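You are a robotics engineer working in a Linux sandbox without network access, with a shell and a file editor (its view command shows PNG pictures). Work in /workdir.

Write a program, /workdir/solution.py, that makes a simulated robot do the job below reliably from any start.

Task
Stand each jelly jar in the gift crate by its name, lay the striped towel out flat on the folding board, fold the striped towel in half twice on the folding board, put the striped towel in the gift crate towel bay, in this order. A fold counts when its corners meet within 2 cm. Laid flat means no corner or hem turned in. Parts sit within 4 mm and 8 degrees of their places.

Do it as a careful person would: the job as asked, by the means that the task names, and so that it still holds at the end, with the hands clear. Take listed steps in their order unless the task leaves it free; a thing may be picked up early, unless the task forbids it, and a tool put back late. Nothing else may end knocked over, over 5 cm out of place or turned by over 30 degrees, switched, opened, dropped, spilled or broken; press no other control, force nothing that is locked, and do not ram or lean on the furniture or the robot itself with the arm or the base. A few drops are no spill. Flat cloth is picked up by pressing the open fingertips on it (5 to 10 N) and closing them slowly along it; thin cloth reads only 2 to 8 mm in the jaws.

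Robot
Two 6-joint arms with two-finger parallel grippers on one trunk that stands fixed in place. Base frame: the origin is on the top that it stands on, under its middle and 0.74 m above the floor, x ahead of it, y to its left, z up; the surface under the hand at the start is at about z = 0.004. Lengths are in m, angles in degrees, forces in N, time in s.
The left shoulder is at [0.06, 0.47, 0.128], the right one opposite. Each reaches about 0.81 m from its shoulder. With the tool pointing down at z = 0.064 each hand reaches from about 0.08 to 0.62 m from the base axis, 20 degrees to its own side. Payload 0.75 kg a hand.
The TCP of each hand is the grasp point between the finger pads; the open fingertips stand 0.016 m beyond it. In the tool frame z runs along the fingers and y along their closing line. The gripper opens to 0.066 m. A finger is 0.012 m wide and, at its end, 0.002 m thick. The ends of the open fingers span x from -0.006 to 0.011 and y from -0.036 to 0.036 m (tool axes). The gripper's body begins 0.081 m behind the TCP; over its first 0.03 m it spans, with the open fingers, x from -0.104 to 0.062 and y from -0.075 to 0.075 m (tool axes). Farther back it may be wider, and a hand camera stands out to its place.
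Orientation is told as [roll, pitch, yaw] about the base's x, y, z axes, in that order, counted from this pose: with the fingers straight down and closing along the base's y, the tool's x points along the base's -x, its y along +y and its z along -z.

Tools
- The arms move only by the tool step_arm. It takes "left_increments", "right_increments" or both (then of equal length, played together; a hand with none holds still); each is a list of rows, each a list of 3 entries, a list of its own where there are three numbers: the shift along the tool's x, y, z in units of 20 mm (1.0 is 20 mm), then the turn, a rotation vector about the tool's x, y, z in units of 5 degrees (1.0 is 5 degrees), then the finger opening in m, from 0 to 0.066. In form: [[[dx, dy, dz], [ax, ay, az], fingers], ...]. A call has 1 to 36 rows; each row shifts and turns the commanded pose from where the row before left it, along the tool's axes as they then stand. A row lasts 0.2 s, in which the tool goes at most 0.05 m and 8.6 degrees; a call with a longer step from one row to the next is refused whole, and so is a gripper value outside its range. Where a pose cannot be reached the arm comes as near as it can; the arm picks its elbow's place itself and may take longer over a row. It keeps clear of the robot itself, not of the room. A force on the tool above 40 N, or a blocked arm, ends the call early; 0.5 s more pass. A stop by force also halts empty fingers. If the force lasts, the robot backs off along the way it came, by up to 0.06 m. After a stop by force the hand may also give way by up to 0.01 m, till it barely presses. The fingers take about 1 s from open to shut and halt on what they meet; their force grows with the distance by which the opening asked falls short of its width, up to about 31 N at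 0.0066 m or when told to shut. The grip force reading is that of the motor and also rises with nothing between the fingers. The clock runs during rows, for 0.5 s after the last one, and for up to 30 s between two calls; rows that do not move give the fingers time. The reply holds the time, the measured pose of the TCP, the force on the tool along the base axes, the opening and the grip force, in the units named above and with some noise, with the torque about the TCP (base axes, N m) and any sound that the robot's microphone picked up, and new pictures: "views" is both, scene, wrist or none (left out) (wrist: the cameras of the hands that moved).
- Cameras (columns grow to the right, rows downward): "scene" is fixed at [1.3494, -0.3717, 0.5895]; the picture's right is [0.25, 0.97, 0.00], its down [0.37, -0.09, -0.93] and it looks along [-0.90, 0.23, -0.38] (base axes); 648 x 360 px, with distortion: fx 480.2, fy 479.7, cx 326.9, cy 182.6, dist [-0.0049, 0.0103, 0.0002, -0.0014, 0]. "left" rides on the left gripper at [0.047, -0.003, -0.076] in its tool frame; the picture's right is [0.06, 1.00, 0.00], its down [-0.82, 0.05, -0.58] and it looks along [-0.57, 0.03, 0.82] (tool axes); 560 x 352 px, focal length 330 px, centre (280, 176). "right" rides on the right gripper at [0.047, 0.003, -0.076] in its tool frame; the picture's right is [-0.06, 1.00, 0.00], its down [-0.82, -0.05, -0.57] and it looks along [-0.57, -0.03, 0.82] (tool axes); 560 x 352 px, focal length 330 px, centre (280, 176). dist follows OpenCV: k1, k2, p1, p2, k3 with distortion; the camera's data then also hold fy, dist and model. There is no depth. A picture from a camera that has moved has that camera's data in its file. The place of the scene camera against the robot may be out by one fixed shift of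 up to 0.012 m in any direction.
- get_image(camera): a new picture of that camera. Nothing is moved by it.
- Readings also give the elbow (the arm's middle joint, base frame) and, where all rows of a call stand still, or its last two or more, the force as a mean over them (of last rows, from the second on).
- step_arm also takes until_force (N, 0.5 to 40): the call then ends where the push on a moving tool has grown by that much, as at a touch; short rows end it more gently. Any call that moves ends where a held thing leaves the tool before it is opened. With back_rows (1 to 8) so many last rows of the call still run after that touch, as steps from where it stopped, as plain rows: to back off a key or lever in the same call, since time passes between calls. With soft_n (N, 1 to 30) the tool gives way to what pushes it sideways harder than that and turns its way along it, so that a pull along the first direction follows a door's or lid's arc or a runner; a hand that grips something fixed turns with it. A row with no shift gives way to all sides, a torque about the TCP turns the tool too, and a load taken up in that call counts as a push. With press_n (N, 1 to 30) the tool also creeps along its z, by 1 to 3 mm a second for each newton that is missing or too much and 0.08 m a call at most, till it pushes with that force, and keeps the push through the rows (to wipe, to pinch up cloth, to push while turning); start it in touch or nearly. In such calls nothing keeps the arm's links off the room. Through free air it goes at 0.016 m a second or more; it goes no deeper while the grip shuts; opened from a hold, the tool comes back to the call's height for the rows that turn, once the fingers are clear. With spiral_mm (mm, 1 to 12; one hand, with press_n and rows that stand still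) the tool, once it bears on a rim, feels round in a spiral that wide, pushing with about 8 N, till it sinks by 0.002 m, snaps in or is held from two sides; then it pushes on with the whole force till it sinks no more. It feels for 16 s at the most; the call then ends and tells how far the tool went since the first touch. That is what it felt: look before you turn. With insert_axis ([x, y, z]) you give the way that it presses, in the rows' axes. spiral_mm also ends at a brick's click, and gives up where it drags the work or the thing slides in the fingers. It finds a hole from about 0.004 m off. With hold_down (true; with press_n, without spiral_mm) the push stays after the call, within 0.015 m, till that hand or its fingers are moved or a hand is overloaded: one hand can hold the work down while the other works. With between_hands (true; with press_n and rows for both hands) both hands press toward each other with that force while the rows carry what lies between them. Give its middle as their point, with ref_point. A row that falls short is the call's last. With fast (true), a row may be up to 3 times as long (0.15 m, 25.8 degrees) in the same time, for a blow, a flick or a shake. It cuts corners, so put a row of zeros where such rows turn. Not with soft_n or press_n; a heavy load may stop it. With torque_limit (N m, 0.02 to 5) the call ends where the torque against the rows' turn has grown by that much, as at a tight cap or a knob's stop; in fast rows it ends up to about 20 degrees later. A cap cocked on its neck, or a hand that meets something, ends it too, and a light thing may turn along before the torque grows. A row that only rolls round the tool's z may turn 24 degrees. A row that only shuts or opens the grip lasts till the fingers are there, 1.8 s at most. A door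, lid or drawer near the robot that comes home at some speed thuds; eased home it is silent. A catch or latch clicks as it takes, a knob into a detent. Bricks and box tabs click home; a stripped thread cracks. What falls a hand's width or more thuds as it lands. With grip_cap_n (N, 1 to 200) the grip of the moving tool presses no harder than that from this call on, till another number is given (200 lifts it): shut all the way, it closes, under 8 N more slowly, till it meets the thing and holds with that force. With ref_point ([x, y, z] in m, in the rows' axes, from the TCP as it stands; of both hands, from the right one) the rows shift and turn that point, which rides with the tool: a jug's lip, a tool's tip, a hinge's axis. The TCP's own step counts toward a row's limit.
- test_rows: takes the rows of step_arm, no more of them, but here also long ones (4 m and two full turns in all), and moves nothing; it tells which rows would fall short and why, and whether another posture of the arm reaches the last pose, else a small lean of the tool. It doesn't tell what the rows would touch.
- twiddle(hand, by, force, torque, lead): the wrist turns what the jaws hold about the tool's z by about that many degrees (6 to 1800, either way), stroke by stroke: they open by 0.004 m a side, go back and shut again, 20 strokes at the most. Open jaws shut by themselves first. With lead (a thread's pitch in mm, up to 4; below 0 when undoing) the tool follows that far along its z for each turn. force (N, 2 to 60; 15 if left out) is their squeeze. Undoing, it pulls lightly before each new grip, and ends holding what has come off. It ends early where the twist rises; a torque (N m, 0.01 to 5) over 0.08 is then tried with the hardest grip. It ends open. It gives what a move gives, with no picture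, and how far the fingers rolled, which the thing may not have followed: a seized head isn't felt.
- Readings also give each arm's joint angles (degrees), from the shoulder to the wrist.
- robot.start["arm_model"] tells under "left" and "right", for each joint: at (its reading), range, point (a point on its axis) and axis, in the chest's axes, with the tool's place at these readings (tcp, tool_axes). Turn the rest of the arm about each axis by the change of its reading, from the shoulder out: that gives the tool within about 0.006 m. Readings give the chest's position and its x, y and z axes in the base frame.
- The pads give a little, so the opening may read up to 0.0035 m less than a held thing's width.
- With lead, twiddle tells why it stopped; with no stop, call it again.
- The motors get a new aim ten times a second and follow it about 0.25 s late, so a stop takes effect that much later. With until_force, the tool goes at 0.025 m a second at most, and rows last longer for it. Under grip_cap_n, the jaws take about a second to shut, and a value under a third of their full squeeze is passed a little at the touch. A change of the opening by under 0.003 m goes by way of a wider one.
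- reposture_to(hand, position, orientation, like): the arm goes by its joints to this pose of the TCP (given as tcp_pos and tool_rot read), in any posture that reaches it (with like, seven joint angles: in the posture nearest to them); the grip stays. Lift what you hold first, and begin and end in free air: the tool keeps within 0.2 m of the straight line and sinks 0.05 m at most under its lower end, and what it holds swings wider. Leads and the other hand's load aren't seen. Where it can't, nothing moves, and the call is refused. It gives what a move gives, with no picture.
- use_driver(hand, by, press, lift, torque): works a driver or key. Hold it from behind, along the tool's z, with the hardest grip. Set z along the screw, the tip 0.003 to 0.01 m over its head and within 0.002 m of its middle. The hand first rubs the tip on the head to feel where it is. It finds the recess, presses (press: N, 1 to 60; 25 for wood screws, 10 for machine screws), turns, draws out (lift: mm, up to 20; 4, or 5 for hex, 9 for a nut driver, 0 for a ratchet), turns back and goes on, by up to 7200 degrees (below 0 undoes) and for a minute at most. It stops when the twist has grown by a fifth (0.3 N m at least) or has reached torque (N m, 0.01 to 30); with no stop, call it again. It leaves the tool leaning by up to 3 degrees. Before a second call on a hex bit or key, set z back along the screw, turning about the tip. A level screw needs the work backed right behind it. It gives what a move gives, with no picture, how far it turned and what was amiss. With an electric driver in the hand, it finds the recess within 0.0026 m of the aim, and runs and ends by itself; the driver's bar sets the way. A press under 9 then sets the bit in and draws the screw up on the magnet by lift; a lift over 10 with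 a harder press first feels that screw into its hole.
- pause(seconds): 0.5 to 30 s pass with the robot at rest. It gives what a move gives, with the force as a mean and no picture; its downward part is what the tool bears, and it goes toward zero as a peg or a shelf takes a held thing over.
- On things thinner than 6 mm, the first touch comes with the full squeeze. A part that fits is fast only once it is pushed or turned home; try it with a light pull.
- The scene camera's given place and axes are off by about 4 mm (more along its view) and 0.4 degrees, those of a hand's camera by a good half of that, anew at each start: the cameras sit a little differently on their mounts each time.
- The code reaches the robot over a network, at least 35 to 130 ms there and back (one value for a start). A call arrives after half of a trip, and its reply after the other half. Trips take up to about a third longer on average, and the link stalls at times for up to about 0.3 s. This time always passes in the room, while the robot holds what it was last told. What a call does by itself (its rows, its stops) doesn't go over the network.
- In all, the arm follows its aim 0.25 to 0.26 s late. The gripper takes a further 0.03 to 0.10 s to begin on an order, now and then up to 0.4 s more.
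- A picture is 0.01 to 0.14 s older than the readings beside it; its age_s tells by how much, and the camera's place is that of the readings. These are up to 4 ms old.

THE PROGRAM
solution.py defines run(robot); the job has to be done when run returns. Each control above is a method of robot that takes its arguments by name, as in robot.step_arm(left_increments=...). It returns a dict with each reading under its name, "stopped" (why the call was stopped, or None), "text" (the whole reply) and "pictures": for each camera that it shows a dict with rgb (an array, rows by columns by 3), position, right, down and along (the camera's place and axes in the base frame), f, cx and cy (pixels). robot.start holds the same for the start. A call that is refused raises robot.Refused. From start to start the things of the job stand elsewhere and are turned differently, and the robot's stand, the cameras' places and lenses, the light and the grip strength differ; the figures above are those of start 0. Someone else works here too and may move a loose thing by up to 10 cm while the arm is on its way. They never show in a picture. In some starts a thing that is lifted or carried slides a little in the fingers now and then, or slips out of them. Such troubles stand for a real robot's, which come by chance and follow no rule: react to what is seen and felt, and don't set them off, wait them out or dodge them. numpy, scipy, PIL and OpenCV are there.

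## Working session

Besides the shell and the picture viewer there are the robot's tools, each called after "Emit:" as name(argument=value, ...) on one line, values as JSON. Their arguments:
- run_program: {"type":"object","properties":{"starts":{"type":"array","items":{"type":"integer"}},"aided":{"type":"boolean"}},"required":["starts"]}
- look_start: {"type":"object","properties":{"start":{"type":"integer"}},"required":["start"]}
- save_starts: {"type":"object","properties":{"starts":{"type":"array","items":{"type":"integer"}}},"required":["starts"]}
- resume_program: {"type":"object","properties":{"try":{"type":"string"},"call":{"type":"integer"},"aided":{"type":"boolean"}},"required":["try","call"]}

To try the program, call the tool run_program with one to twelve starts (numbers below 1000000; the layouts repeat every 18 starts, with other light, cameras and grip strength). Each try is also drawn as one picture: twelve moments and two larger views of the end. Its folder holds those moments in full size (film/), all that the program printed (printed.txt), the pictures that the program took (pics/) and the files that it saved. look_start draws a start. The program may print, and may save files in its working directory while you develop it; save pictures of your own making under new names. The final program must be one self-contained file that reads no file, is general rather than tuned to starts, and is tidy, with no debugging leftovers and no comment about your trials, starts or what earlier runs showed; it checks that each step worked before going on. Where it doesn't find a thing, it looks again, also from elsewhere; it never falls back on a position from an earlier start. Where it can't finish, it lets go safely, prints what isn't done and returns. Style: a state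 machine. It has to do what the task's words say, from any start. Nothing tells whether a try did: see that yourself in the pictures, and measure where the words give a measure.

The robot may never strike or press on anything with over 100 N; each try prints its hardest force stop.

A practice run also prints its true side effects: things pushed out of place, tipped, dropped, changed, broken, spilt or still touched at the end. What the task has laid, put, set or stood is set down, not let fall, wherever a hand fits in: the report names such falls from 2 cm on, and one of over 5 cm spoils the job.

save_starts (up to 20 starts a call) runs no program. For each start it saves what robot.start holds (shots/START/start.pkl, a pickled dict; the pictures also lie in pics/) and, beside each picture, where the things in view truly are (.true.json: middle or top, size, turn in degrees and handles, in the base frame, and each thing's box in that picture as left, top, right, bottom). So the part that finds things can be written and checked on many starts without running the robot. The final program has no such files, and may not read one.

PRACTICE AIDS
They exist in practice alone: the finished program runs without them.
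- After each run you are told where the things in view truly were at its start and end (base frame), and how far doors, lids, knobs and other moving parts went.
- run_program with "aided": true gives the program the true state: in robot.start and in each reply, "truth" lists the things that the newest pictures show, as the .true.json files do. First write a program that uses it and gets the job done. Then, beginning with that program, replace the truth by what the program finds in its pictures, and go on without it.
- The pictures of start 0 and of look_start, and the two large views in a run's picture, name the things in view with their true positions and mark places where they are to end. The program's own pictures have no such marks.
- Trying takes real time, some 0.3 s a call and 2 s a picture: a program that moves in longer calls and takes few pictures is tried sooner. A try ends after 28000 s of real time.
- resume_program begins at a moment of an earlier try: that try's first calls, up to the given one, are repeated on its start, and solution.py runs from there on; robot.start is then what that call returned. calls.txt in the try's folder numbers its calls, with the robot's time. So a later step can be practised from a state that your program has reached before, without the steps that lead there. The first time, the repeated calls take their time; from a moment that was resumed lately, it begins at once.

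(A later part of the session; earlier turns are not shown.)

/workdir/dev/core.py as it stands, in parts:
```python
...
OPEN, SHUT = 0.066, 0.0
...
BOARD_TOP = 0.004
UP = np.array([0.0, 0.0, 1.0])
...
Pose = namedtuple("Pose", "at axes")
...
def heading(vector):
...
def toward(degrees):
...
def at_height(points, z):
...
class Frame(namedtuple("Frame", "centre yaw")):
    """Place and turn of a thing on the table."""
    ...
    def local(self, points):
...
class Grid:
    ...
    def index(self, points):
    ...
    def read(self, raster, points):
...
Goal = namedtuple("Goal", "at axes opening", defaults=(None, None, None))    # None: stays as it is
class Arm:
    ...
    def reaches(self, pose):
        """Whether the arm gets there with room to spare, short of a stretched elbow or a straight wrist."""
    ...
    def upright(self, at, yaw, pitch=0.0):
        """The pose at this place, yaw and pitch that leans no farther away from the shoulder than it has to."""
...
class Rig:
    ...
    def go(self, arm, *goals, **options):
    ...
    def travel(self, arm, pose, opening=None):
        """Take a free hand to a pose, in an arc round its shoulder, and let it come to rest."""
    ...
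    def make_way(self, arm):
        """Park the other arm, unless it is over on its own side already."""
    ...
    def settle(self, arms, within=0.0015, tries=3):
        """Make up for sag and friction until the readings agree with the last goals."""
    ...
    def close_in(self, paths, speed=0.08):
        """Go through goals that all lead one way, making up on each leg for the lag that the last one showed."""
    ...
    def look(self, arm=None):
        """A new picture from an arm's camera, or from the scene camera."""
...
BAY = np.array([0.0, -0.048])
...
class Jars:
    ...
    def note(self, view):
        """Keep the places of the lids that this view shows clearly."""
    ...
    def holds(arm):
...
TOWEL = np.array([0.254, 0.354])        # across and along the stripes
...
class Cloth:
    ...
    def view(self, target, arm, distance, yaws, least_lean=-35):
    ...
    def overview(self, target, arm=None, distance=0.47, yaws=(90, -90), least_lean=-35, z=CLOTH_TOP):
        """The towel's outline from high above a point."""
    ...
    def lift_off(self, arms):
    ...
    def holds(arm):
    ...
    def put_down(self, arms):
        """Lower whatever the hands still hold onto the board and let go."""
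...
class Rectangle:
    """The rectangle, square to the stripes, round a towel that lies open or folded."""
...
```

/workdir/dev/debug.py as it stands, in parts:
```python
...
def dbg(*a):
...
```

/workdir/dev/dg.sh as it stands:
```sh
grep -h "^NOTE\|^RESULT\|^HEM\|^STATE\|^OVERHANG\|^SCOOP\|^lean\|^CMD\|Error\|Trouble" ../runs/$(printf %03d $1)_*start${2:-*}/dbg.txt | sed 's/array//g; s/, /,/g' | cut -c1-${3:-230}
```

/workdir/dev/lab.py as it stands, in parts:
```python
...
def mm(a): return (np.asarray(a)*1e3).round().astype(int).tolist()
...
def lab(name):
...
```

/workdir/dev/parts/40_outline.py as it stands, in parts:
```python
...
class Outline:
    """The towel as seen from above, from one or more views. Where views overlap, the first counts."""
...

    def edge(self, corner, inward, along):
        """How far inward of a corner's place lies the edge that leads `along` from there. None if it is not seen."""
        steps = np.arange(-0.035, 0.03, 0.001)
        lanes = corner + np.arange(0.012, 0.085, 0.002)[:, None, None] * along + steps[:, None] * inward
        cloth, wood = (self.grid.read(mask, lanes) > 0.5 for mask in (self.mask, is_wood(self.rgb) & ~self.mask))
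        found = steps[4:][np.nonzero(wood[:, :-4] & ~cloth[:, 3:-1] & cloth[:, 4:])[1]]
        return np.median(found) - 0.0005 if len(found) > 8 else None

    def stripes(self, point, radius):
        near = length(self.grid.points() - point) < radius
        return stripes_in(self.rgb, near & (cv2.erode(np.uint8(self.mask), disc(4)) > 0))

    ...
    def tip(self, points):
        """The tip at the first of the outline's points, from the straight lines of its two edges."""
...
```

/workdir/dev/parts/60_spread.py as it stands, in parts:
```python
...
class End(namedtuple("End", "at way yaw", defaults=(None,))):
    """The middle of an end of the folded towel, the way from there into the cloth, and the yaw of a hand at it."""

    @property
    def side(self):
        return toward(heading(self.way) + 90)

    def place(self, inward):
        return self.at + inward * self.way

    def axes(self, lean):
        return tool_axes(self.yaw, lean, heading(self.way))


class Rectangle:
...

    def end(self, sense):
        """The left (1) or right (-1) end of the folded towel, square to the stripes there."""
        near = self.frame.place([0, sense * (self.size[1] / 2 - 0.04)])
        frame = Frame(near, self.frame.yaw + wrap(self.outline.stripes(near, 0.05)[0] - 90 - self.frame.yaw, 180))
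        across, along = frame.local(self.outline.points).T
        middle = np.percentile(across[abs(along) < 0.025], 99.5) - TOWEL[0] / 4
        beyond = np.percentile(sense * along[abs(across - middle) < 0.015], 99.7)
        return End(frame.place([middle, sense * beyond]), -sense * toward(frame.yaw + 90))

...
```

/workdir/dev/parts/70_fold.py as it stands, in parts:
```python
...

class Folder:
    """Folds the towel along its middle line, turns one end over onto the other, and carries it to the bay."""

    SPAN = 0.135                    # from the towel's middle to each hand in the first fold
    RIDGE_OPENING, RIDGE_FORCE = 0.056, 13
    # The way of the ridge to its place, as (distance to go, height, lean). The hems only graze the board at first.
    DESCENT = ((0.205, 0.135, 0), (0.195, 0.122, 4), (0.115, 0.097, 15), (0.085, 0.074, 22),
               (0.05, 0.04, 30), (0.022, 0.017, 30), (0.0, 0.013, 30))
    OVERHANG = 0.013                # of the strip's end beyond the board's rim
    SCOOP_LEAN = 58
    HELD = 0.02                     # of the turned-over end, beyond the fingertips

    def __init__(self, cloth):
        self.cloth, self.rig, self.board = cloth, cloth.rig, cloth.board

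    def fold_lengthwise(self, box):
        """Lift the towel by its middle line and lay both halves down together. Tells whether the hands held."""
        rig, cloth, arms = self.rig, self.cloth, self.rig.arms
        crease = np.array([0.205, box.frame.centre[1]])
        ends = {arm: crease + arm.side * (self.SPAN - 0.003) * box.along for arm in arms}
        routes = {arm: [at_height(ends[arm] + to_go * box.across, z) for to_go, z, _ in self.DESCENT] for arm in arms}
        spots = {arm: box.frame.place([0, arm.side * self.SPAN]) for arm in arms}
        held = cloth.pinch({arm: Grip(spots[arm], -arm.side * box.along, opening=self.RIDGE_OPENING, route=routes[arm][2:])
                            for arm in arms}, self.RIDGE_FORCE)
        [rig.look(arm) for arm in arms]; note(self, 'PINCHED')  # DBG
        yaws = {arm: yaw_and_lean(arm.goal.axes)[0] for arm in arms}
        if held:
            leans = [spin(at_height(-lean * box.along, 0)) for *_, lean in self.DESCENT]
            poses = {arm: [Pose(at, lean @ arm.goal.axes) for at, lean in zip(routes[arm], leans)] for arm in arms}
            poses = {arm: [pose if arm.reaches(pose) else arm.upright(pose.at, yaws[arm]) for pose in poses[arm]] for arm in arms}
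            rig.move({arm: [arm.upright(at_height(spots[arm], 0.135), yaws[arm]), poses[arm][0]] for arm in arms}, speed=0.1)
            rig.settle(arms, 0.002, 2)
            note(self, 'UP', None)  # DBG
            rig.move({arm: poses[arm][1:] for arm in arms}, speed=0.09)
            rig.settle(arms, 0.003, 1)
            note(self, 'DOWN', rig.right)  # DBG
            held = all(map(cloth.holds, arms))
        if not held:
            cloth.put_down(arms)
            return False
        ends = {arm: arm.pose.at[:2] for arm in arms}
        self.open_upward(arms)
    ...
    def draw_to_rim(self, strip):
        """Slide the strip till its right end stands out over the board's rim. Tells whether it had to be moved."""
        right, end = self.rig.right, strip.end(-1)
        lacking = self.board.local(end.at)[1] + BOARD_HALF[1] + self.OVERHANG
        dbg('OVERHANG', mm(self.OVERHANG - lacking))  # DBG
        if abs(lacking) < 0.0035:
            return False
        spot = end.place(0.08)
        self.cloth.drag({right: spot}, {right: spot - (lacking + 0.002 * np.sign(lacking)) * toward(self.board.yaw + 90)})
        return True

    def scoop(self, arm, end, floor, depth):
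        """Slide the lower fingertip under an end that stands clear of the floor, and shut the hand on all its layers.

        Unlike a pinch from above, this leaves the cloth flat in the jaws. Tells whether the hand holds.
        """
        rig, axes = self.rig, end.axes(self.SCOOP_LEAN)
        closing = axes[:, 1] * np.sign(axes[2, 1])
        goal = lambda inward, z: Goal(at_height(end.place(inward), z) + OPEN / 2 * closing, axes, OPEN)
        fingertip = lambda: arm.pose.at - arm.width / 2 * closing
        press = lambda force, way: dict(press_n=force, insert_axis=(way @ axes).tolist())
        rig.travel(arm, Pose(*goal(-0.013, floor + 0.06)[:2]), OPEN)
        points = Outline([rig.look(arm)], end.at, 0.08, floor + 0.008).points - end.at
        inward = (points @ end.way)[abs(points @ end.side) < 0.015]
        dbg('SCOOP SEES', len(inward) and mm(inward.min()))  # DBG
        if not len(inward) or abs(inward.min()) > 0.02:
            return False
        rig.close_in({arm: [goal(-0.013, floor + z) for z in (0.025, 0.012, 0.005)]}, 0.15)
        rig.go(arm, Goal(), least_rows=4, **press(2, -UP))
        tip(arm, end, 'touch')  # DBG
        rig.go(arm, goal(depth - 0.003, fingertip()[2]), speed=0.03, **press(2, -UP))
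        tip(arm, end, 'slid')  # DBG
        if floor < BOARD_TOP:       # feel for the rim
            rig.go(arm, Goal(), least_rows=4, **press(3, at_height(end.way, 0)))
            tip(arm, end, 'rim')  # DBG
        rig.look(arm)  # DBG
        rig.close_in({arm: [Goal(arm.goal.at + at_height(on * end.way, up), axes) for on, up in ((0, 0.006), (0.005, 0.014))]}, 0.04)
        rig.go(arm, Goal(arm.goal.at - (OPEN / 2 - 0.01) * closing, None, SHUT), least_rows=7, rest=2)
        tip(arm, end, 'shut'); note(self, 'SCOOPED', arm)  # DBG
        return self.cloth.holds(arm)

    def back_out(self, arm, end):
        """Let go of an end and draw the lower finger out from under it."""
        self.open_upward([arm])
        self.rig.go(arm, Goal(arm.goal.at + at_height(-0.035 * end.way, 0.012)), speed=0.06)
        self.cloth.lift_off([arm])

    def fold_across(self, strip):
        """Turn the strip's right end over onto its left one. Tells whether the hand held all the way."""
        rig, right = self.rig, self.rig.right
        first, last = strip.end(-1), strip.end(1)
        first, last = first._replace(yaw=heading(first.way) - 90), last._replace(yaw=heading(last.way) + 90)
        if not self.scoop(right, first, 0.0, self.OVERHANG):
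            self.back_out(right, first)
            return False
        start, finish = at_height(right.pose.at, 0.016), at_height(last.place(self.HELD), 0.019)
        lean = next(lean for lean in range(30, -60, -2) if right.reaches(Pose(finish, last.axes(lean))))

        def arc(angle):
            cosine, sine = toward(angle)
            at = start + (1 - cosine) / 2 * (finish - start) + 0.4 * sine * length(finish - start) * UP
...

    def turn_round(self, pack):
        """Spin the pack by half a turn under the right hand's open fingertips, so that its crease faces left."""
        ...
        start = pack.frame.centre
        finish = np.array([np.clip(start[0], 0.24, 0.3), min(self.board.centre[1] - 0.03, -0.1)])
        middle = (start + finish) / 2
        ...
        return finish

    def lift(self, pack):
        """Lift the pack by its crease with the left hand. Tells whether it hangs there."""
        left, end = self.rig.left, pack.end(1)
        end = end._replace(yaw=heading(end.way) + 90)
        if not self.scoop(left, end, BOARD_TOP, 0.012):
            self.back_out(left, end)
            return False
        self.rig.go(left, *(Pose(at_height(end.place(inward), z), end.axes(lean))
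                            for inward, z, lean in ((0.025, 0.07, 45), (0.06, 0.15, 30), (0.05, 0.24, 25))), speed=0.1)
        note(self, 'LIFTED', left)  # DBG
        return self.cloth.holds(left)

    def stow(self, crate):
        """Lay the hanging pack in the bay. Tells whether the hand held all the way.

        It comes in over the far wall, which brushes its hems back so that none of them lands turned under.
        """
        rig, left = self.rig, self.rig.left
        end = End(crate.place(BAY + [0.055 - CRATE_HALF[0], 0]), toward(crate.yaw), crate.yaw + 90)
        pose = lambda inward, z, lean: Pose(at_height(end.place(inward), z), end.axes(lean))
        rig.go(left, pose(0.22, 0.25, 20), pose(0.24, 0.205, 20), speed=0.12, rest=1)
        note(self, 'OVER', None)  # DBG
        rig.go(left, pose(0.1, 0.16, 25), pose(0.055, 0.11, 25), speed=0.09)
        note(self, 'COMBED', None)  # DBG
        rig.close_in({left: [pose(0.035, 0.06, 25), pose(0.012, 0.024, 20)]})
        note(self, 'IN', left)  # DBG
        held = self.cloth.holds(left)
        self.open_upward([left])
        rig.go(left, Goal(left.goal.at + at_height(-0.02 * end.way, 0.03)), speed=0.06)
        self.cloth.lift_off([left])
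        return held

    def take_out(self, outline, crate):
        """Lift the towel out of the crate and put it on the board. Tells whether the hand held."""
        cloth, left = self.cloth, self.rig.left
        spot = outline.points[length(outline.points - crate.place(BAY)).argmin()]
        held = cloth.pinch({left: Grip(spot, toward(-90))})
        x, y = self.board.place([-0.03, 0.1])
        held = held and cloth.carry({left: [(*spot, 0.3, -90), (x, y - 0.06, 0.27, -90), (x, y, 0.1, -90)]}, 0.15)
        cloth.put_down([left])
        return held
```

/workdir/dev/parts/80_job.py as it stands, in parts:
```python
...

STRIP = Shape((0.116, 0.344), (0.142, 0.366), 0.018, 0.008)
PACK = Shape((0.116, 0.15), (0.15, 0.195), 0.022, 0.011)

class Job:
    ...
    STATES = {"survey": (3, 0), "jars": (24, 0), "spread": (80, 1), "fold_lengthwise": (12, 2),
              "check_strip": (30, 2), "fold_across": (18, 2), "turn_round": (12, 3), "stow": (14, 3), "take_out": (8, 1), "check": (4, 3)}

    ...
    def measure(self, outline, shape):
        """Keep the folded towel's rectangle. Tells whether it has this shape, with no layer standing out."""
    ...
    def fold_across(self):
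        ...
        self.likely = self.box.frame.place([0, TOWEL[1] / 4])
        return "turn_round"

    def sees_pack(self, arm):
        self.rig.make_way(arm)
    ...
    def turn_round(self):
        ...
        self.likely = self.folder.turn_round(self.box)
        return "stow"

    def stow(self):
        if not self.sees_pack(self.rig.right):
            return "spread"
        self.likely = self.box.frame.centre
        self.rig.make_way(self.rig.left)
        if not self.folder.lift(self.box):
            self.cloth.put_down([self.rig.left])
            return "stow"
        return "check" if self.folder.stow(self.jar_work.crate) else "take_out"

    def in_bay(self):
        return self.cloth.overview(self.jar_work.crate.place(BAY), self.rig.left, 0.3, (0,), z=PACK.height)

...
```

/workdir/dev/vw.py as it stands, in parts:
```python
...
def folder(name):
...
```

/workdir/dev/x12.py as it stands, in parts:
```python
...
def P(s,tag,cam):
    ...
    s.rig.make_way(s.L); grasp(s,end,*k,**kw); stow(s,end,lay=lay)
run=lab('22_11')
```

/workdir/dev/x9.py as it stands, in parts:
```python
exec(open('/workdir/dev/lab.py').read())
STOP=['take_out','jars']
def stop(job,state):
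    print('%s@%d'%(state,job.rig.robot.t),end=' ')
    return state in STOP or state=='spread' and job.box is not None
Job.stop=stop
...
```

Emit:
resume_program(try="063_start11", call=275, aided=true)

```text
start 11: the program ran to its end; ended at 417 s after 29 calls; force stops 0; side effects: none; picture: runs/065_start11/film.png
truly, at the start (base frame, m): cherry jelly jar middle [0.015, 0.235, 0.032], turned 152.0 degrees; peach jelly jar middle [0.153, 0.11, 0.032], turned -51.0 degrees; grape jelly jar middle [0.081, 0.314, 0.032], turned 58.0 degrees; mint jelly jar middle [0.139, 0.228, 0.032], turned 98.0 degrees; striped towel middle [0.398, -0.468, 0.018], its own corners [[0.317, -0.56, 0.001], [0.326, -0.5, 0.001], [0.388, -0.358, 0.004], [0.419, -0.487, 0.025]], 28% lying open; folding board top [0.31, -0.145, 0.004], turned 90.0 degrees; gift crate towel bay top [0.345, 0.192, 0.006], turned 90.0 degrees; gift crate middle [0.345, 0.24, 0.021], turned 90.0 degrees
truly, at the end (base frame, m): cherry jelly jar middle [0.253, 0.353, 0.038], turned -147.0 degrees; peach jelly jar middle [0.315, 0.355, 0.038], turned -14.0 degrees; grape jelly jar middle [0.377, 0.355, 0.038], turned 110.0 degrees; mint jelly jar middle [0.439, 0.353, 0.038], turned 130.0 degrees; striped towel middle [0.338, 0.197, 0.014], its own corners [[0.259, 0.225, 0.018], [0.268, 0.261, 0.007], [0.26, 0.257, 0.014], [0.269, 0.26, 0.013]], 25% lying open; folding board top [0.31, -0.145, 0.004], turned 90.0 degrees; gift crate towel bay top [0.343, 0.192, 0.006], turned 90.0 degrees; gift crate middle [0.344, 0.24, 0.021], turned 90.0 degrees
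hem(s,0.04,0.008,8,7,1,lay=6)
0-1 [-5, 9, 1] 3-2 [5, -13, 1] 0-3 [-4, 19, -2] 1-2 [6, -3, -2] spread 20 open 0.26 top 22
 pressed tilt 7.73 z 6.6 Fz 7.8 Tx 0.03 xy [ 0.2414 -0.0186] w 40.1 outer in -7.4 z 3.8
 shut tilt 7.93 z 6.7 Fz 8.9 Tx -0.16 xy [ 0.2452 -0.0393] w 4.1 in 33.2 None
lifted t399 [294,40,255] [308,49,249] [305,42,257] [307,40,252] | top 258 open 0.07 spread 18 w [3.7]
over t403 [423,244,212] [413,260,205] [419,257,213] [423,260,207] | top 214 open 0.07 spread 20 w [3.7]
mid t405 [349,243,136] [337,258,126] [344,256,136] [346,259,129] | top 141 open 0.15 spread 22 w [3.7]
in t409 [265,228,16] [269,257,12] [268,254,32] [274,258,26] | top 38 open 0.24 spread 33 w [3.7]
tilt 6.26 z 16.6 Fz 4.4 Tx 0.11 xy [0.2829 0.1886] w 3.7
open t412 [260,225,18] [269,261,7] [260,256,14] [270,259,13] | top 34 open 0.25 spread 39 w []
end t416 [259,225,18] [268,261,7] [260,257,14] [269,260,13] | top 34 open 0.25 spread 39 w []
   bay [[-84, 36], [-75, 73], [-83, 68], [-74, 72]]
real 157 20:19:45
```

Emit:
resume_program(try="063_start11", call=275, aided=true)

```text
start 11: the program ran to its end; ended at 417 s after 29 calls; force stops 0; side effects: none; picture: runs/066_start11/film.png
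truly, at the start (base frame, m): cherry jelly jar middle [0.015, 0.235, 0.032], turned 152.0 degrees; peach jelly jar middle [0.153, 0.11, 0.032], turned -51.0 degrees; grape jelly jar middle [0.081, 0.314, 0.032], turned 58.0 degrees; mint jelly jar middle [0.139, 0.228, 0.032], turned 98.0 degrees; striped towel middle [0.398, -0.468, 0.018], its own corners [[0.317, -0.56, 0.001], [0.326, -0.5, 0.001], [0.388, -0.358, 0.004], [0.419, -0.487, 0.025]], 28% lying open; folding board top [0.31, -0.145, 0.004], turned 90.0 degrees; gift crate towel bay top [0.345, 0.192, 0.006], turned 90.0 degrees; gift crate middle [0.345, 0.24, 0.021], turned 90.0 degrees
truly, at the end (base frame, m): cherry jelly jar middle [0.249, 0.355, 0.038], turned -148.0 degrees; peach jelly jar middle [0.311, 0.355, 0.038], turned -15.0 degrees; grape jelly jar middle [0.373, 0.353, 0.038], turned 109.0 degrees; mint jelly jar middle [0.435, 0.35, 0.038], turned 129.0 degrees; striped towel middle [0.332, 0.185, 0.012], its own corners [[0.248, 0.231, 0.015], [0.26, 0.246, 0.007], [0.255, 0.241, 0.011], [0.26, 0.243, 0.013]], 25% lying open; folding board top [0.31, -0.145, 0.004], turned 90.0 degrees; gift crate towel bay top [0.336, 0.192, 0.006], turned 89.0 degrees; gift crate middle [0.337, 0.24, 0.021], turned 89.0 degrees
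hem(s,0.04,0.008,8,7,1,lay=15,aside=0.015)
0-1 [-5, 9, 1] 3-2 [5, -13, 1] 0-3 [-4, 19, -2] 1-2 [6, -3, -2] spread 20 open 0.26 top 22
 pressed tilt 7.85 z 6.7 Fz 8.1 Tx 0.03 xy [ 0.2564 -0.0181] w 40.1 outer in -7.3 z 3.9
 shut tilt 7.75 z 6.9 Fz 9.4 Tx -0.21 xy [ 0.2597 -0.0372] w 6.5 in 31.7 None
lifted t399 [295,42,255] [307,50,248] [302,43,254] [307,38,252] | top 256 open 0.07 spread 16 w [4.8]
over t403 [421,231,212] [412,245,206] [419,241,212] [424,246,209] | top 213 open 0.08 spread 18 w [4.8]
mid t406 [347,230,137] [339,244,128] [344,239,136] [349,245,134] | top 139 open 0.16 spread 18 w [4.8]
in t409 [265,224,30] [268,242,16] [270,238,31] [273,242,28] | top 35 open 0.24 spread 23 w [4.8]
tilt 14.90 z 17.2 Fz 3.8 Tx -0.06 xy [0.2833 0.1881] w 4.8
open t412 [251,229,15] [262,245,7] [258,240,11] [263,242,13] | top 29 open 0.25 spread 21 w []
end t417 [248,231,15] [260,246,7] [255,241,11] [260,243,13] | top 29 open 0.25 spread 21 w []
   bay [[-95, 42], [-83, 57], [-88, 52], [-83, 54]]
real 131 20:22:49
```

```bash
cd /workdir/dev; python show.py 65_11 '3:9' 3 0.8; cp ../tmp/m.png ../tmp/a.png; python show.py 66_11 '3:9' 3 0.8; python -c "
import cv2,numpy as np
cv2.imwrite('/workdir/tmp/m.png',np.vstack([cv2.imread('/workdir/tmp/a.png'),cv2.imread('/workdir/tmp/m.png')]))"
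```

```text
(no output)
```

View /workdir/tmp/m.png

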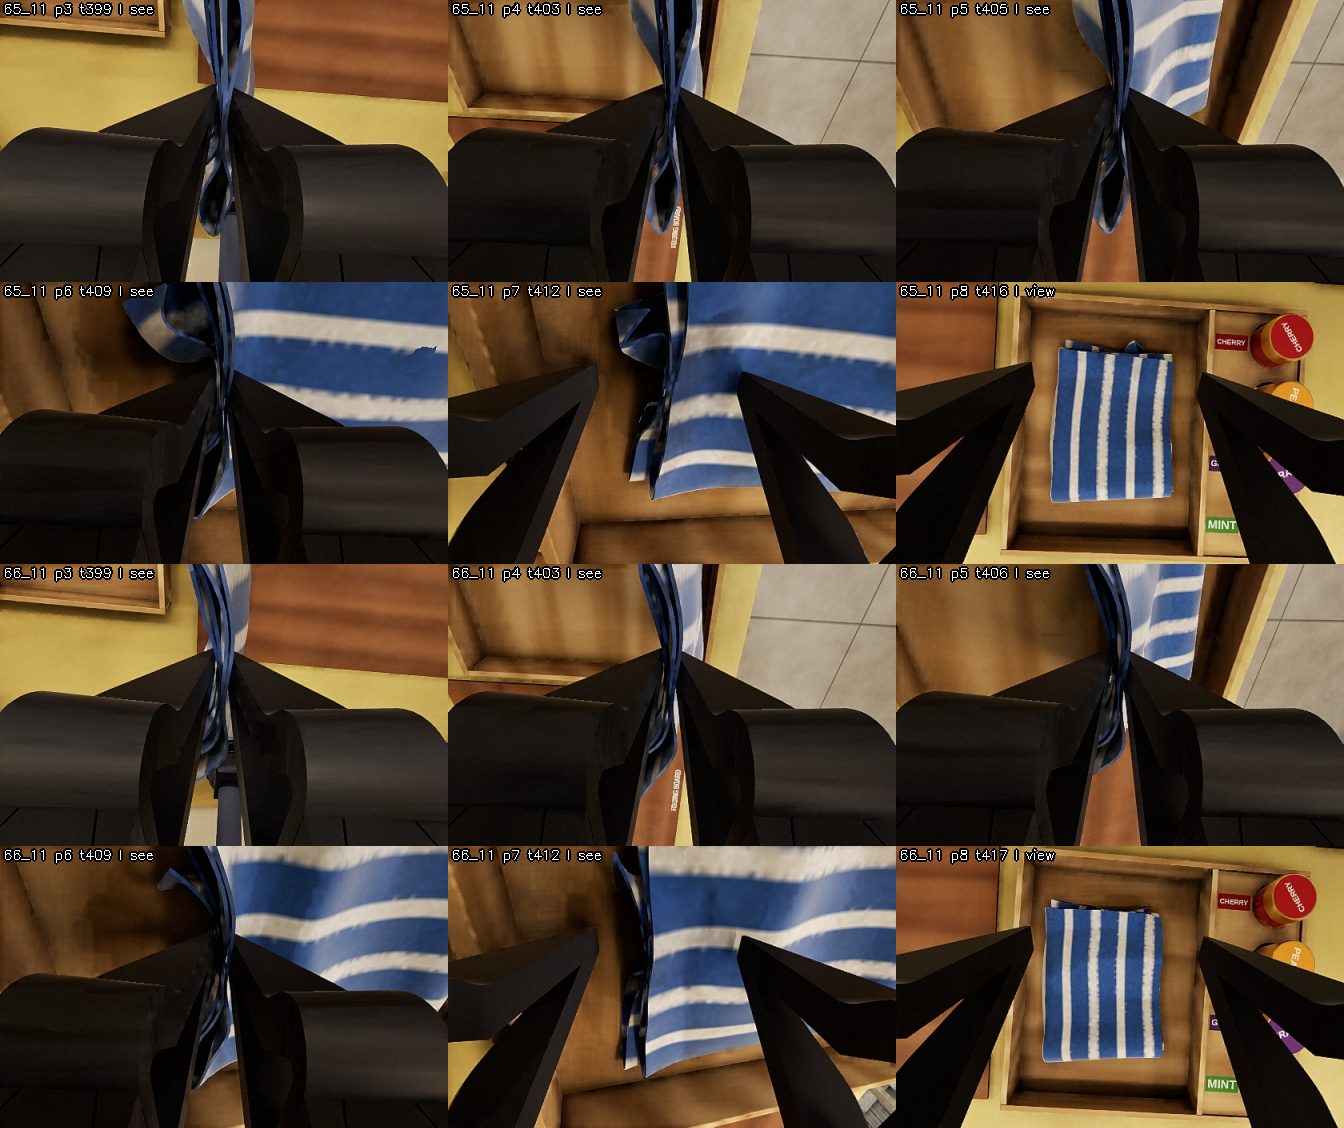

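```bash
cd /workdir/dev; cp -r parts parts_old7; python - <<'EOF'
import re
s=open('parts/70_fold.py').read()
a=s.index("    def turn_round("); b=s.index("    def take_out(")
s=s[:a]+'''    def lift(self, pack):
        """Lift the pack by its open end with the left hand. Tells whether all its layers hang there.

        One fingertip pins the pack, and the other comes along the board and turns the hems up against it.
        """
        rig, left, end = self.rig, self.rig.left, pack.end(1, self.FROM_CORNERS)
        end = end._replace(yaw=heading(end.way) - 90)
        over = lambda inward, z: at_height(end.place(inward), BOARD_TOP + z)
        lean = next(lean for lean in range(8, 40, 2) if left.reaches(Pose(over(0.035, 0.02), end.axes(lean))))
        rig.travel(left, left.upright(over(0.012, 0.07), end.yaw), 0.04)
        end = self.sight(left, end, PACK_HEIGHT)
        if end is None:
            return False
        rig.close_in({left: [Goal(over(0.012, z), end.axes(lean)) for z in (0.033, 0.019, 0.01)]}, 0.15)
        self.cloth.press([left], 7)
        rig.look(left)  # DBG
        rig.go(left, Goal(left.goal.at + at_height(0.02 * end.way, -0.001), None, SHUT), least_rows=8, rest=2, press_n=7)
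        rig.go(left, left.upright(over(0.03, 0.025), end.yaw), speed=0.08)
        note(self, 'GRASPED', left)  # DBG
        if left.width < self.FOUR_LAYERS:
            self.let_down(left, Pose(over(0.03, 0.008), left.goal.axes), end.way)
            return False
        rig.go(left, *(left.upright(over(inward, z), end.yaw) for inward, z in ((0.03, 0.15), (-0.04, 0.25))), speed=0.1)
        rig.settle([left], 0.004, 1)
        note(self, 'LIFTED', left)  # DBG
        return self.cloth.holds(left)

    def let_down(self, arm, pose, way):
        """Bring turned-up hems down to this pose, and let them spring back by drawing the outer finger away."""
        self.rig.close_in({arm: [pose]})
        self.rig.go(arm, Goal(arm.goal.at + at_height(-0.014 * way, 0.004), None, 0.044), least_rows=6, rest=2)
        note(self, 'OPENED', arm)  # DBG
        self.cloth.lift_off([arm])

    def stow(self, crate):
        """Lay the hanging pack in the bay, crease first. Tells whether the hand held all the way."""
        rig, left = self.rig, self.rig.left
        end = End(crate.place(BAY + [-0.05, TOWEL[0] / 4 - self.FROM_CORNERS]), toward(crate.yaw), crate.yaw - 90)
        pose = lambda inward, z, lean: Pose(at_height(end.place(inward), z), end.axes(lean))
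        rig.go(left, pose(0.135, 0.25, 0), pose(0.135, 0.2, 0), speed=0.15)
        rig.settle([left], 0.003, 2)
        rig.go(left, pose(0.12, 0.165, 3), pose(0.07, 0.12, 10), speed=0.08)
        note(self, 'MID', left)  # DBG
        rig.close_in({left: [pose(0.02, 0.065, 15), pose(0.003, 0.03, 15)]})
        note(self, 'IN', left)  # DBG
        held = self.cloth.holds(left)
        self.let_down(left, pose(0, 0.018, 15), end.way)
        return held

'''+s[b:]
s=s.replace('''    HELD = 0.02                     # of the turned-over end, beyond the fingertips
''','''    HELD = 0.013                    # of the turned-over end, beyond the fingertips
    FROM_CORNERS = 0.036            # to where the pack is lifted
    FOUR_LAYERS = 0.0033            # the least that the jaws read with them
''')
a=s.index("    def scoop("); b=s.index("    def back_out(")
s=s[:a]+'''    def sight(self, arm, end, z):
        """The end as the hand's camera sees it from close by. None if it is no longer there."""
        points = Outline([self.rig.look(arm)], end.at, 0.08, z).points - end.at
        inward = (points @ end.way)[abs(points @ end.side) < 0.015]
        dbg('SIGHT', len(inward) and mm(inward.min()))  # DBG
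        return end._replace(at=end.place(inward.min())) if len(inward) and abs(inward.min()) < 0.015 else None

    def scoop(self, arm, end):
        """Slide the lower fingertip under an end that stands out over the rim, and shut the hand on both its layers.

        Unlike a pinch from above, this leaves the cloth flat in the jaws. Tells whether the hand holds.
        """
        rig, axes = self.rig, end.axes(self.SCOOP_LEAN)
        closing = axes[:, 1] * np.sign(axes[2, 1])
        goal = lambda inward, z: Goal(at_height(end.place(inward), z) + OPEN / 2 * closing, axes, OPEN)
        press = lambda force, way: dict(press_n=force, insert_axis=(way @ axes).tolist())
        rig.travel(arm, Pose(*goal(-0.013, 0.06)[:2]), OPEN)
        if not self.sight(arm, end, STRIP_HEIGHT):
            return False
        rig.close_in({arm: [goal(-0.013, z) for z in (0.025, 0.012, 0.005)]}, 0.15)
        rig.go(arm, Goal(), least_rows=4, **press(2, -UP))
        tip(arm, end, 'touch')  # DBG
        rig.go(arm, goal(self.OVERHANG - 0.003, (arm.pose.at - arm.width / 2 * closing)[2]), speed=0.03, **press(2, -UP))
        rig.go(arm, Goal(), least_rows=4, **press(3, at_height(end.way, 0)))       # on to the rim
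        tip(arm, end, 'rim'); rig.look(arm)  # DBG
        rig.close_in({arm: [Goal(arm.goal.at + at_height(on * end.way, up), axes) for on, up in ((0, 0.006), (0.005, 0.014))]}, 0.04)
        rig.go(arm, Goal(arm.goal.at - (OPEN / 2 - 0.01) * closing, None, SHUT), least_rows=7, rest=2)
        tip(arm, end, 'shut'); note(self, 'SCOOPED', arm)  # DBG
        return self.cloth.holds(arm) and arm.width > self.TWO_LAYERS

'''+s[b:]
s=s.replace("    FOUR_LAYERS = 0.0033            # the least that the jaws read with them","    TWO_LAYERS, FOUR_LAYERS = 0.002, 0.0033     # the least that the jaws read with them")
s=s.replace("self.scoop(right, first, 0.0, self.OVERHANG)","self.scoop(right, first)")
s=s.replace("""class Folder:""","""STRIP_HEIGHT, PACK_HEIGHT = 0.008, 0.011       # about that of the outline after one fold, and after two


class Folder:""")
s=s.replace("""        if abs(lacking) < 0.0035:
            return False""","""        if abs(lacking) < 0.004:
            return False""").replace("(lacking + 0.002 * np.sign(lacking))","(lacking + 0.004 * np.sign(lacking))")
s=s.replace("        note(self, 'UP', None)  # DBG\n","        note(self, 'UP', rig.right)  # DBG\n").replace("        [rig.look(arm) for arm in arms]; note(self, 'PINCHED')  # DBG","        [rig.look(arm) for arm in arms]; note(self, 'PINCHED')  # DBG")
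open('parts/70_fold.py','w').write(s)

s=open('parts/60_spread.py').read()
s=s.replace('''    def end(self, sense):
        """The left (1) or right (-1) end of the folded towel, square to the stripes there."""''','''    def end(self, sense, from_hem=TOWEL[0] / 4):
        """The left (1) or right (-1) end of the folded towel, so far from its far side and square to the stripes."""''').replace("99.5) - TOWEL[0] / 4","99.5) - from_hem")
s=s.replace('"""The middle of an end of the folded towel, the way','"""A place on an end of the folded towel, the way')
open('parts/60_spread.py','w').write(s)

s=open('parts/80_job.py').read()
s=s.replace("0.018, 0.008)","0.018, STRIP_HEIGHT)").replace("0.022, 0.011)","0.022, PACK_HEIGHT)")
s=s.replace('"turn_round": (12, 3), ','').replace('return "turn_round"','return "stow"')
a=s.index("    def sees_pack("); b=s.index("    def in_bay(")
s=s[:a]+'''    def stow(self):
        self.rig.make_way(self.rig.right)
        if not self.measure(self.cloth.overview(self.likely, distance=0.3, z=PACK.height), PACK):
            return "spread"
        self.likely = self.box.frame.centre
        self.rig.make_way(self.rig.left)
        if not self.folder.lift(self.box):
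            self.cloth.put_down([self.rig.left])
            return "stow"
        return "check" if self.folder.stow(self.jar_work.crate) else "take_out"

'''+s[b:]
open('parts/80_job.py','w').write(s)
s=open('parts/40_outline.py').read()
a=s.index("    def edge("); b=s.index("    def stripes(")
s=s[:a]+s[b:]
open('parts/40_outline.py','w').write(s)
s=open('x9.py').read()
s=s.replace("    return state in STOP or","    SEEN[state]+=1\n    return SEEN[state]>4 or state in STOP or").replace("STOP=['take_out','jars']","STOP=['take_out','jars']; SEEN=Counter()")
open('x9.py','w').write(s)
EOF
grep -n "is_wood" parts/*.py; python build.py x9.py; echo "FIRST='spread'" > queue.txt
```

```text
parts/10_geometry.py:159:def is_wood(rgb):
parts/33_crate.py:53:    wood = np.sort(on_ring(brightness * is_wood(above), 0.028 / cell), axis=0)[3]
1915 lines
```

Emit:
resume_program(try="022_start11", call=196, aided=true)

```text
start 11: the program ran to its end; ended at 451 s after 123 calls; force stops 0; side effects: none; picture: runs/067_start11/film.png
truly, at the start (base frame, m): cherry jelly jar middle [0.015, 0.235, 0.032], turned 152.0 degrees; peach jelly jar middle [0.153, 0.11, 0.032], turned -51.0 degrees; grape jelly jar middle [0.081, 0.314, 0.032], turned 58.0 degrees; mint jelly jar middle [0.139, 0.228, 0.032], turned 98.0 degrees; striped towel middle [0.398, -0.468, 0.018], its own corners [[0.317, -0.56, 0.001], [0.326, -0.5, 0.001], [0.388, -0.358, 0.004], [0.419, -0.487, 0.025]], 28% lying open; folding board top [0.31, -0.145, 0.004], turned 90.0 degrees; gift crate towel bay top [0.345, 0.192, 0.006], turned 90.0 degrees; gift crate middle [0.345, 0.24, 0.021], turned 90.0 degrees
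truly, at the end (base frame, m): cherry jelly jar middle [0.254, 0.353, 0.038], turned -146.0 degrees; peach jelly jar middle [0.315, 0.355, 0.038], turned -14.0 degrees; grape jelly jar middle [0.377, 0.355, 0.038], turned 111.0 degrees; mint jelly jar middle [0.439, 0.353, 0.038], turned 130.0 degrees; striped towel middle [0.353, 0.204, 0.014], its own corners [[0.271, 0.237, 0.007], [0.281, 0.245, 0.008], [0.26, 0.245, 0.009], [0.26, 0.246, 0.012]], 27% lying open; folding board top [0.31, -0.145, 0.004], turned 90.0 degrees; gift crate middle [0.345, 0.24, 0.021], turned 90.0 degrees
survey@261 spread@261 fold_lengthwise@262 check_strip@307 fold_across@315 check_strip@328 fold_across@333 stow@361 stow@389 check@437
```

```bash
cd /workdir/dev; sed -i 's/\^HEM/^SIGHT/' dg.sh; ./dg.sh 67 11 230; python show.py 67_11 '0:24' 4 0.8
```

```text
STATE survey 261.3
CMD FIRST='spread'
STATE spread 261.3
STATE fold_lengthwise 262.8
NOTE PINCHED t286 [[292,-5,8],[296,-284,16]] [0.002,0.002] C [[184,41,5],[405,38,5],[413,-314,9],[196,-310,5]] 0.031
NOTE UP t291 [[408,-7,135],[414,-269,134]] [0.002,0.002] C [[385,35,23],[412,24,20],[428,-309,27],[424,-295,28]] 0.151
NOTE DOWN t296 [[204,-9,11],[209,-274,14]] [0.002,0.002] C [[309,52,9],[314,42,8],[327,-313,10],[327,-303,7]] 0.026
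STATE check_strip 307.1
RESULT (0.116,0.344) 0-1 [-5,10,0] 3-2 [0,10,-4] 0-3 [-19,354,3] 1-2 [-14,354,-1] spread 364 open 0.51 top 14 c0 [0.31,0.052,0.009] ('| size',[129,355],'gaps',[3,6,6,2],'dent',6,np.True_,Frame(centre=([ 0.2564,-0.1371]),yaw=np.flo
STATE fold_across 315.8
OVERHANG -38
STATE check_strip 328.2
RESULT (0.116,0.344) 0-1 [-5,10,0] 3-2 [2,9,-5] 0-3 [-17,353,3] 1-2 [-10,352,-2] spread 362 open 0.52 top 15 c0 [0.315,0.002,0.009] ('| size',[127,356],'gaps',[1,5,7,2],'dent',4,np.True_,Frame(centre=([ 0.2574,-0.1862]),yaw=np.flo
STATE fold_across 333.0
OVERHANG 12
SIGHT 0
NOTE tip touch in -11.6 side 2.0 z 1.8 at [258,-375,2] [-2.8 -1.1  3.8] 0.0656
NOTE tip rim in 6.2 side -4.8 z 1.2 at [265,-358,1] [ 4.9 -3.3  1.7] 0.0653
NOTE tip shut in 19.2 side -5.5 z 25.5 at [266,-345,25] [-3.6  1.   3.7] 0.0024
NOTE SCOOPED t348 [[297,402,243],[265,-344,27]] [0.066,0.0024] C [[315,2,9],[320,-8,9],[332,-356,16],[333,-348,11]] 0.033
NOTE TOP t351 [[297,402,243],[258,-188,143]] [0.066,0.0024] C [[315,2,9],[320,-8,9],[326,-169,148],[324,-174,139]] 0.154
NOTE TURNED t357 [[297,401,244],[250,-25,18]] [0.066,0.0024] C [[312,1,8],[317,-10,8],[311,2,13],[314,-11,13]] 0.031
lean 30 End(at=([ 0.2601,-0.3638]),way=([-0.0034, 1.    ],dtype=float32),yaw=np.float32(0.19538116)) End(at=([ 0.2514,-0.0101]),way=([ 0.0228,-0.9997],dtype=float32),yaw=np.float32(1.3082886))
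STATE stow 361.8
RESULT (0.116,0.15) 0-1 [-5,11,-1] 3-2 [3,-13,3] 0-3 [-4,12,-5] 1-2 [4,-12,-1] spread 14 open 0.26 top 31 c0 [0.312,0.001,0.005] ('| size',[128,177],'gaps',[1,4,7,3],'dent',6,np.True_,Frame(centre=([ 0.256 ,-0.0942]),yaw=np.float3
SIGHT -1
NOTE GRASPED t385 [[274,-31,16],[295,-411,242]] [0.0031,0.066] C [[306,-5,5],[311,-13,6],[301,-17,28],[306,-18,34]] 0.035
NOTE OPENED t388 [[274,-21,8],[295,-412,242]] [0.0439,0.066] C [[310,-11,5],[315,-19,7],[308,-15,19],[311,-21,20]] 0.032
STATE stow 389.7
RESULT (0.116,0.15) 0-1 [-5,8,-1] 3-2 [3,-6,-1] 0-3 [-3,8,-8] 1-2 [5,-6,-8] spread 12 open 0.26 top 32 c0 [0.307,-0.005,0.007] ('| size',[127,174],'gaps',[1,3,2,0],'dent',3,np.True_,Frame(centre=([ 0.2493,-0.1014]),yaw=np.float32(
SIGHT -3
NOTE GRASPED t420 [[268,-38,16],[294,-413,243]] [0.0037,0.066] C [[293,-20,21],[296,-22,21],[293,-17,37],[290,-30,52]] 0.052
NOTE LIFTED t424 [[271,27,255],[294,-413,243]] [0.0037,0.066] C [[292,47,264],[300,44,259],[295,51,276],[290,39,291]] 0.291
NOTE MID t430 [[364,216,122],[295,-414,244]] [0.0037,0.066] C [[352,244,125],[359,250,124],[345,246,140],[354,242,157]] 0.157
NOTE IN t433 [[298,214,37],[295,-414,244]] [0.0037,0.066] C [[282,230,37],[294,247,35],[279,245,53],[284,240,69]] 0.069
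NOTE OPENED t436 [[278,218,15],[295,-414,244]] [0.0445,0.066] C [[271,237,7],[282,245,9],[261,245,9],[260,245,13]] 0.03
STATE check 437.3
RESULT (0.116,0.15) 0-1 [-10,-8,-1] 3-2 [0,1,3] 0-3 [11,-9,-5] 1-2 [21,0,-1] spread 21 open 0.27 top 29 c0 [0.271,0.237,0.007] ('| size',[132,178],'gaps',[7,7,2,10],'dent',9,np.True_,Frame(centre=([0.3568,0.1984]),yaw=np.float32(-
```

View /workdir/tmp/m.png

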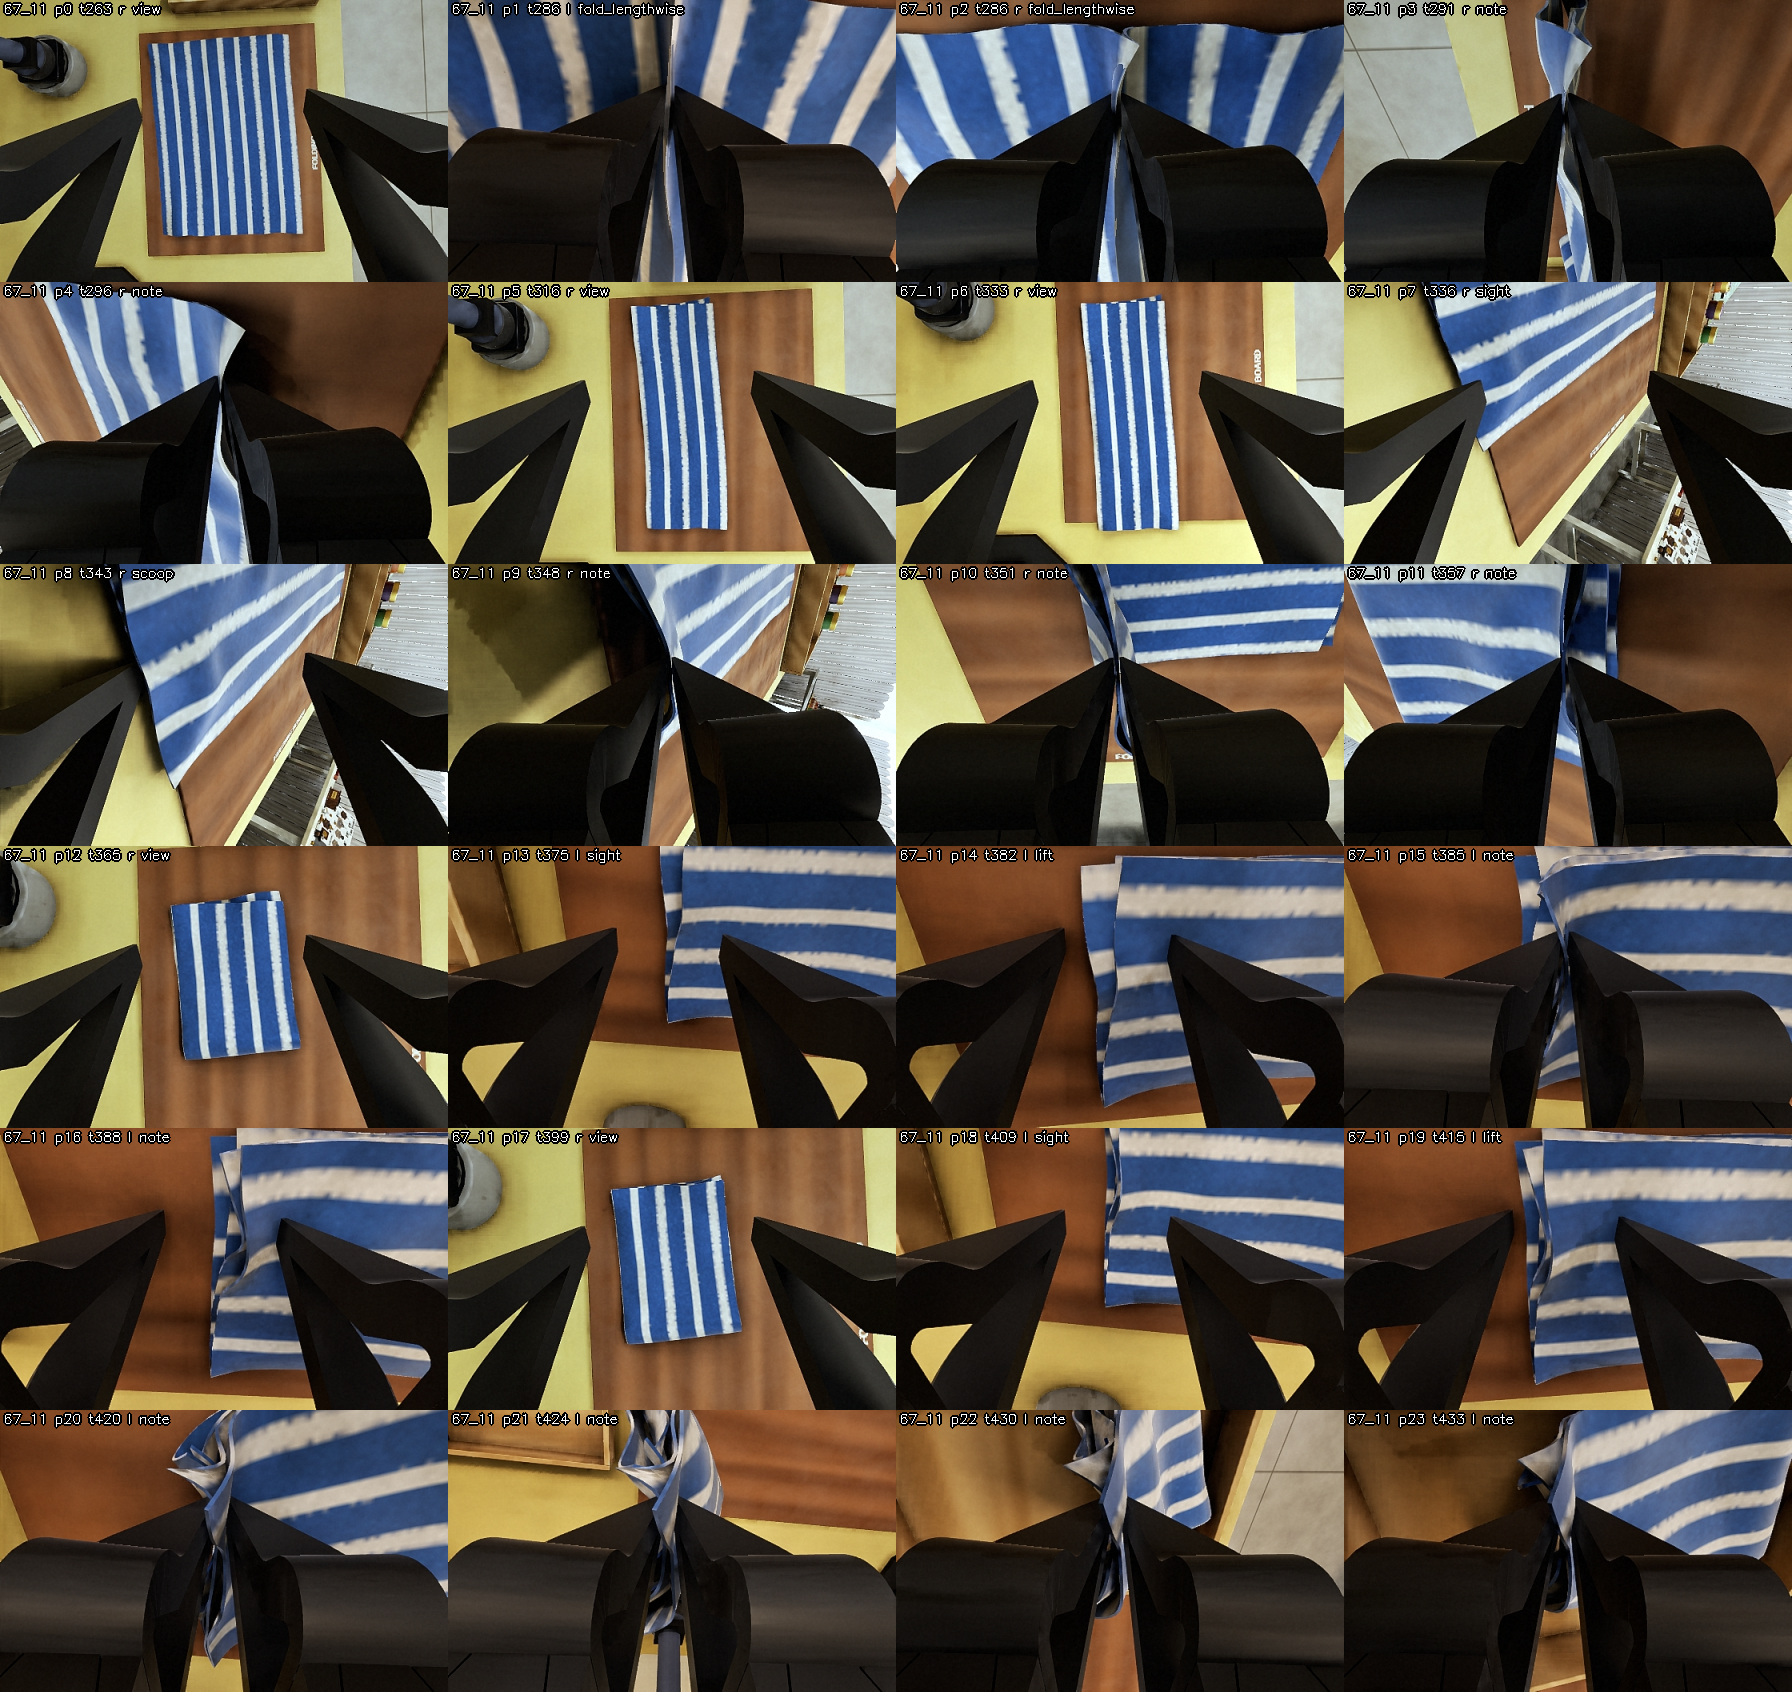

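```bash
cd /workdir/dev; python - <<'EOF'
old=open('parts_old7/70_fold.py').read()
a=old.index("    def turn_round("); b=old.index("    def lift(")
tr=old[a:b].replace("min(self.board.centre[1] - 0.03, -0.1)","self.board.centre[1] + 0.05")
import textwrap
s=open('x12.py').read().replace("run=lab('22_11')","")
s+=textwrap.dedent(tr)+'''
def crease(s,opening,outside,lean,end_lean,comb):
    rig,L=s.rig,s.L
    box=measure(s,np.array([0.25,-0.09])); at=turn_round(s.F,box); rig.make_way(s.R)
    box=Rectangle(s.cloth.overview(at,s.R,0.3,z=0.011)); P(s,'spun',s.R); end=box.end(1); end=end._replace(yaw=heading(end.way)-90)
    rig.make_way(L); over=lambda i,z:at_height(end.place(i),BOARD_TOP+z); c=opening/2-outside
    rig.travel(L,L.upright(over(c,0.07),end.yaw),opening); end=s.F.sight(L,end,0.014)
    rig.close_in({L:[Goal(over(c,z),end.axes(lean)) for z in(0.033,0.019,0.01)]},0.15)
    rig.go(L,Goal(),least_rows=5,press_n=7); print(' pressed',st(L)); rig.look(L)
    g=L.goal.at; w=at_height(end.way,0)
    rig.go(L,Goal(g+opening/4*w,end.axes(lean+0.35*(end_lean-lean)),opening/2),Goal(g+opening/2*w,end.axes(end_lean),SHUT),least_rows=4,rest=2,press_n=7); print(' shut',st(L)); P(s,'shut',L)
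    rig.go(L,*(L.upright(over(i,z),end.yaw) for i,z in((0.05,0.04),(0.08,0.13),(0.07,0.19),(0.0,0.25))),speed=0.1); rig.settle([L],0.004,1); P(s,'lifted',L)
    crate=Frame(s.board.place([0.035,0.385]),s.board.yaw)
    e=End(crate.place(BAY+[-0.05,0]),toward(crate.yaw),crate.yaw-90); pose=lambda i,z,lean:Pose(at_height(e.place(i),z),e.axes(lean))
    if comb:
        rig.go(L,pose(0.21,0.25,10),pose(0.215,0.195,10),speed=0.12); rig.settle([L],0.003,2); P(s,'over',None)
        rig.go(L,pose(0.11,0.165,15),pose(0.06,0.12,20),speed=0.08); P(s,'mid',None)
    else:
        rig.go(L,pose(0.155,0.25,10),pose(0.155,0.185,10),speed=0.12); rig.settle([L],0.003,2); P(s,'over',None)
        rig.go(L,pose(0.14,0.17,12),pose(0.06,0.14,20),speed=0.08); P(s,'mid',None)
    rig.close_in({L:[pose(0.015,0.07,20),pose(0.0,0.032,20)]}); P(s,'in',L)
    s.F.let_down(L,pose(0,0.02,20),e.way)
    s.cloth.view(crate.place(BAY),L,0.3,(0,)); P(s,'end',L); print('   bay',mm(crate.local(s.C[:,:2])-BAY))
run=lab('22_11')
'''
open('x12.py','w').write(s)
EOF
python build.py x12.py; cat > queue.txt <<'EOF'
crease(s,0.05,0.014,8,20,True)
crease(s,0.05,0.014,8,20,False)
EOF
```

```text
1977 lines
```

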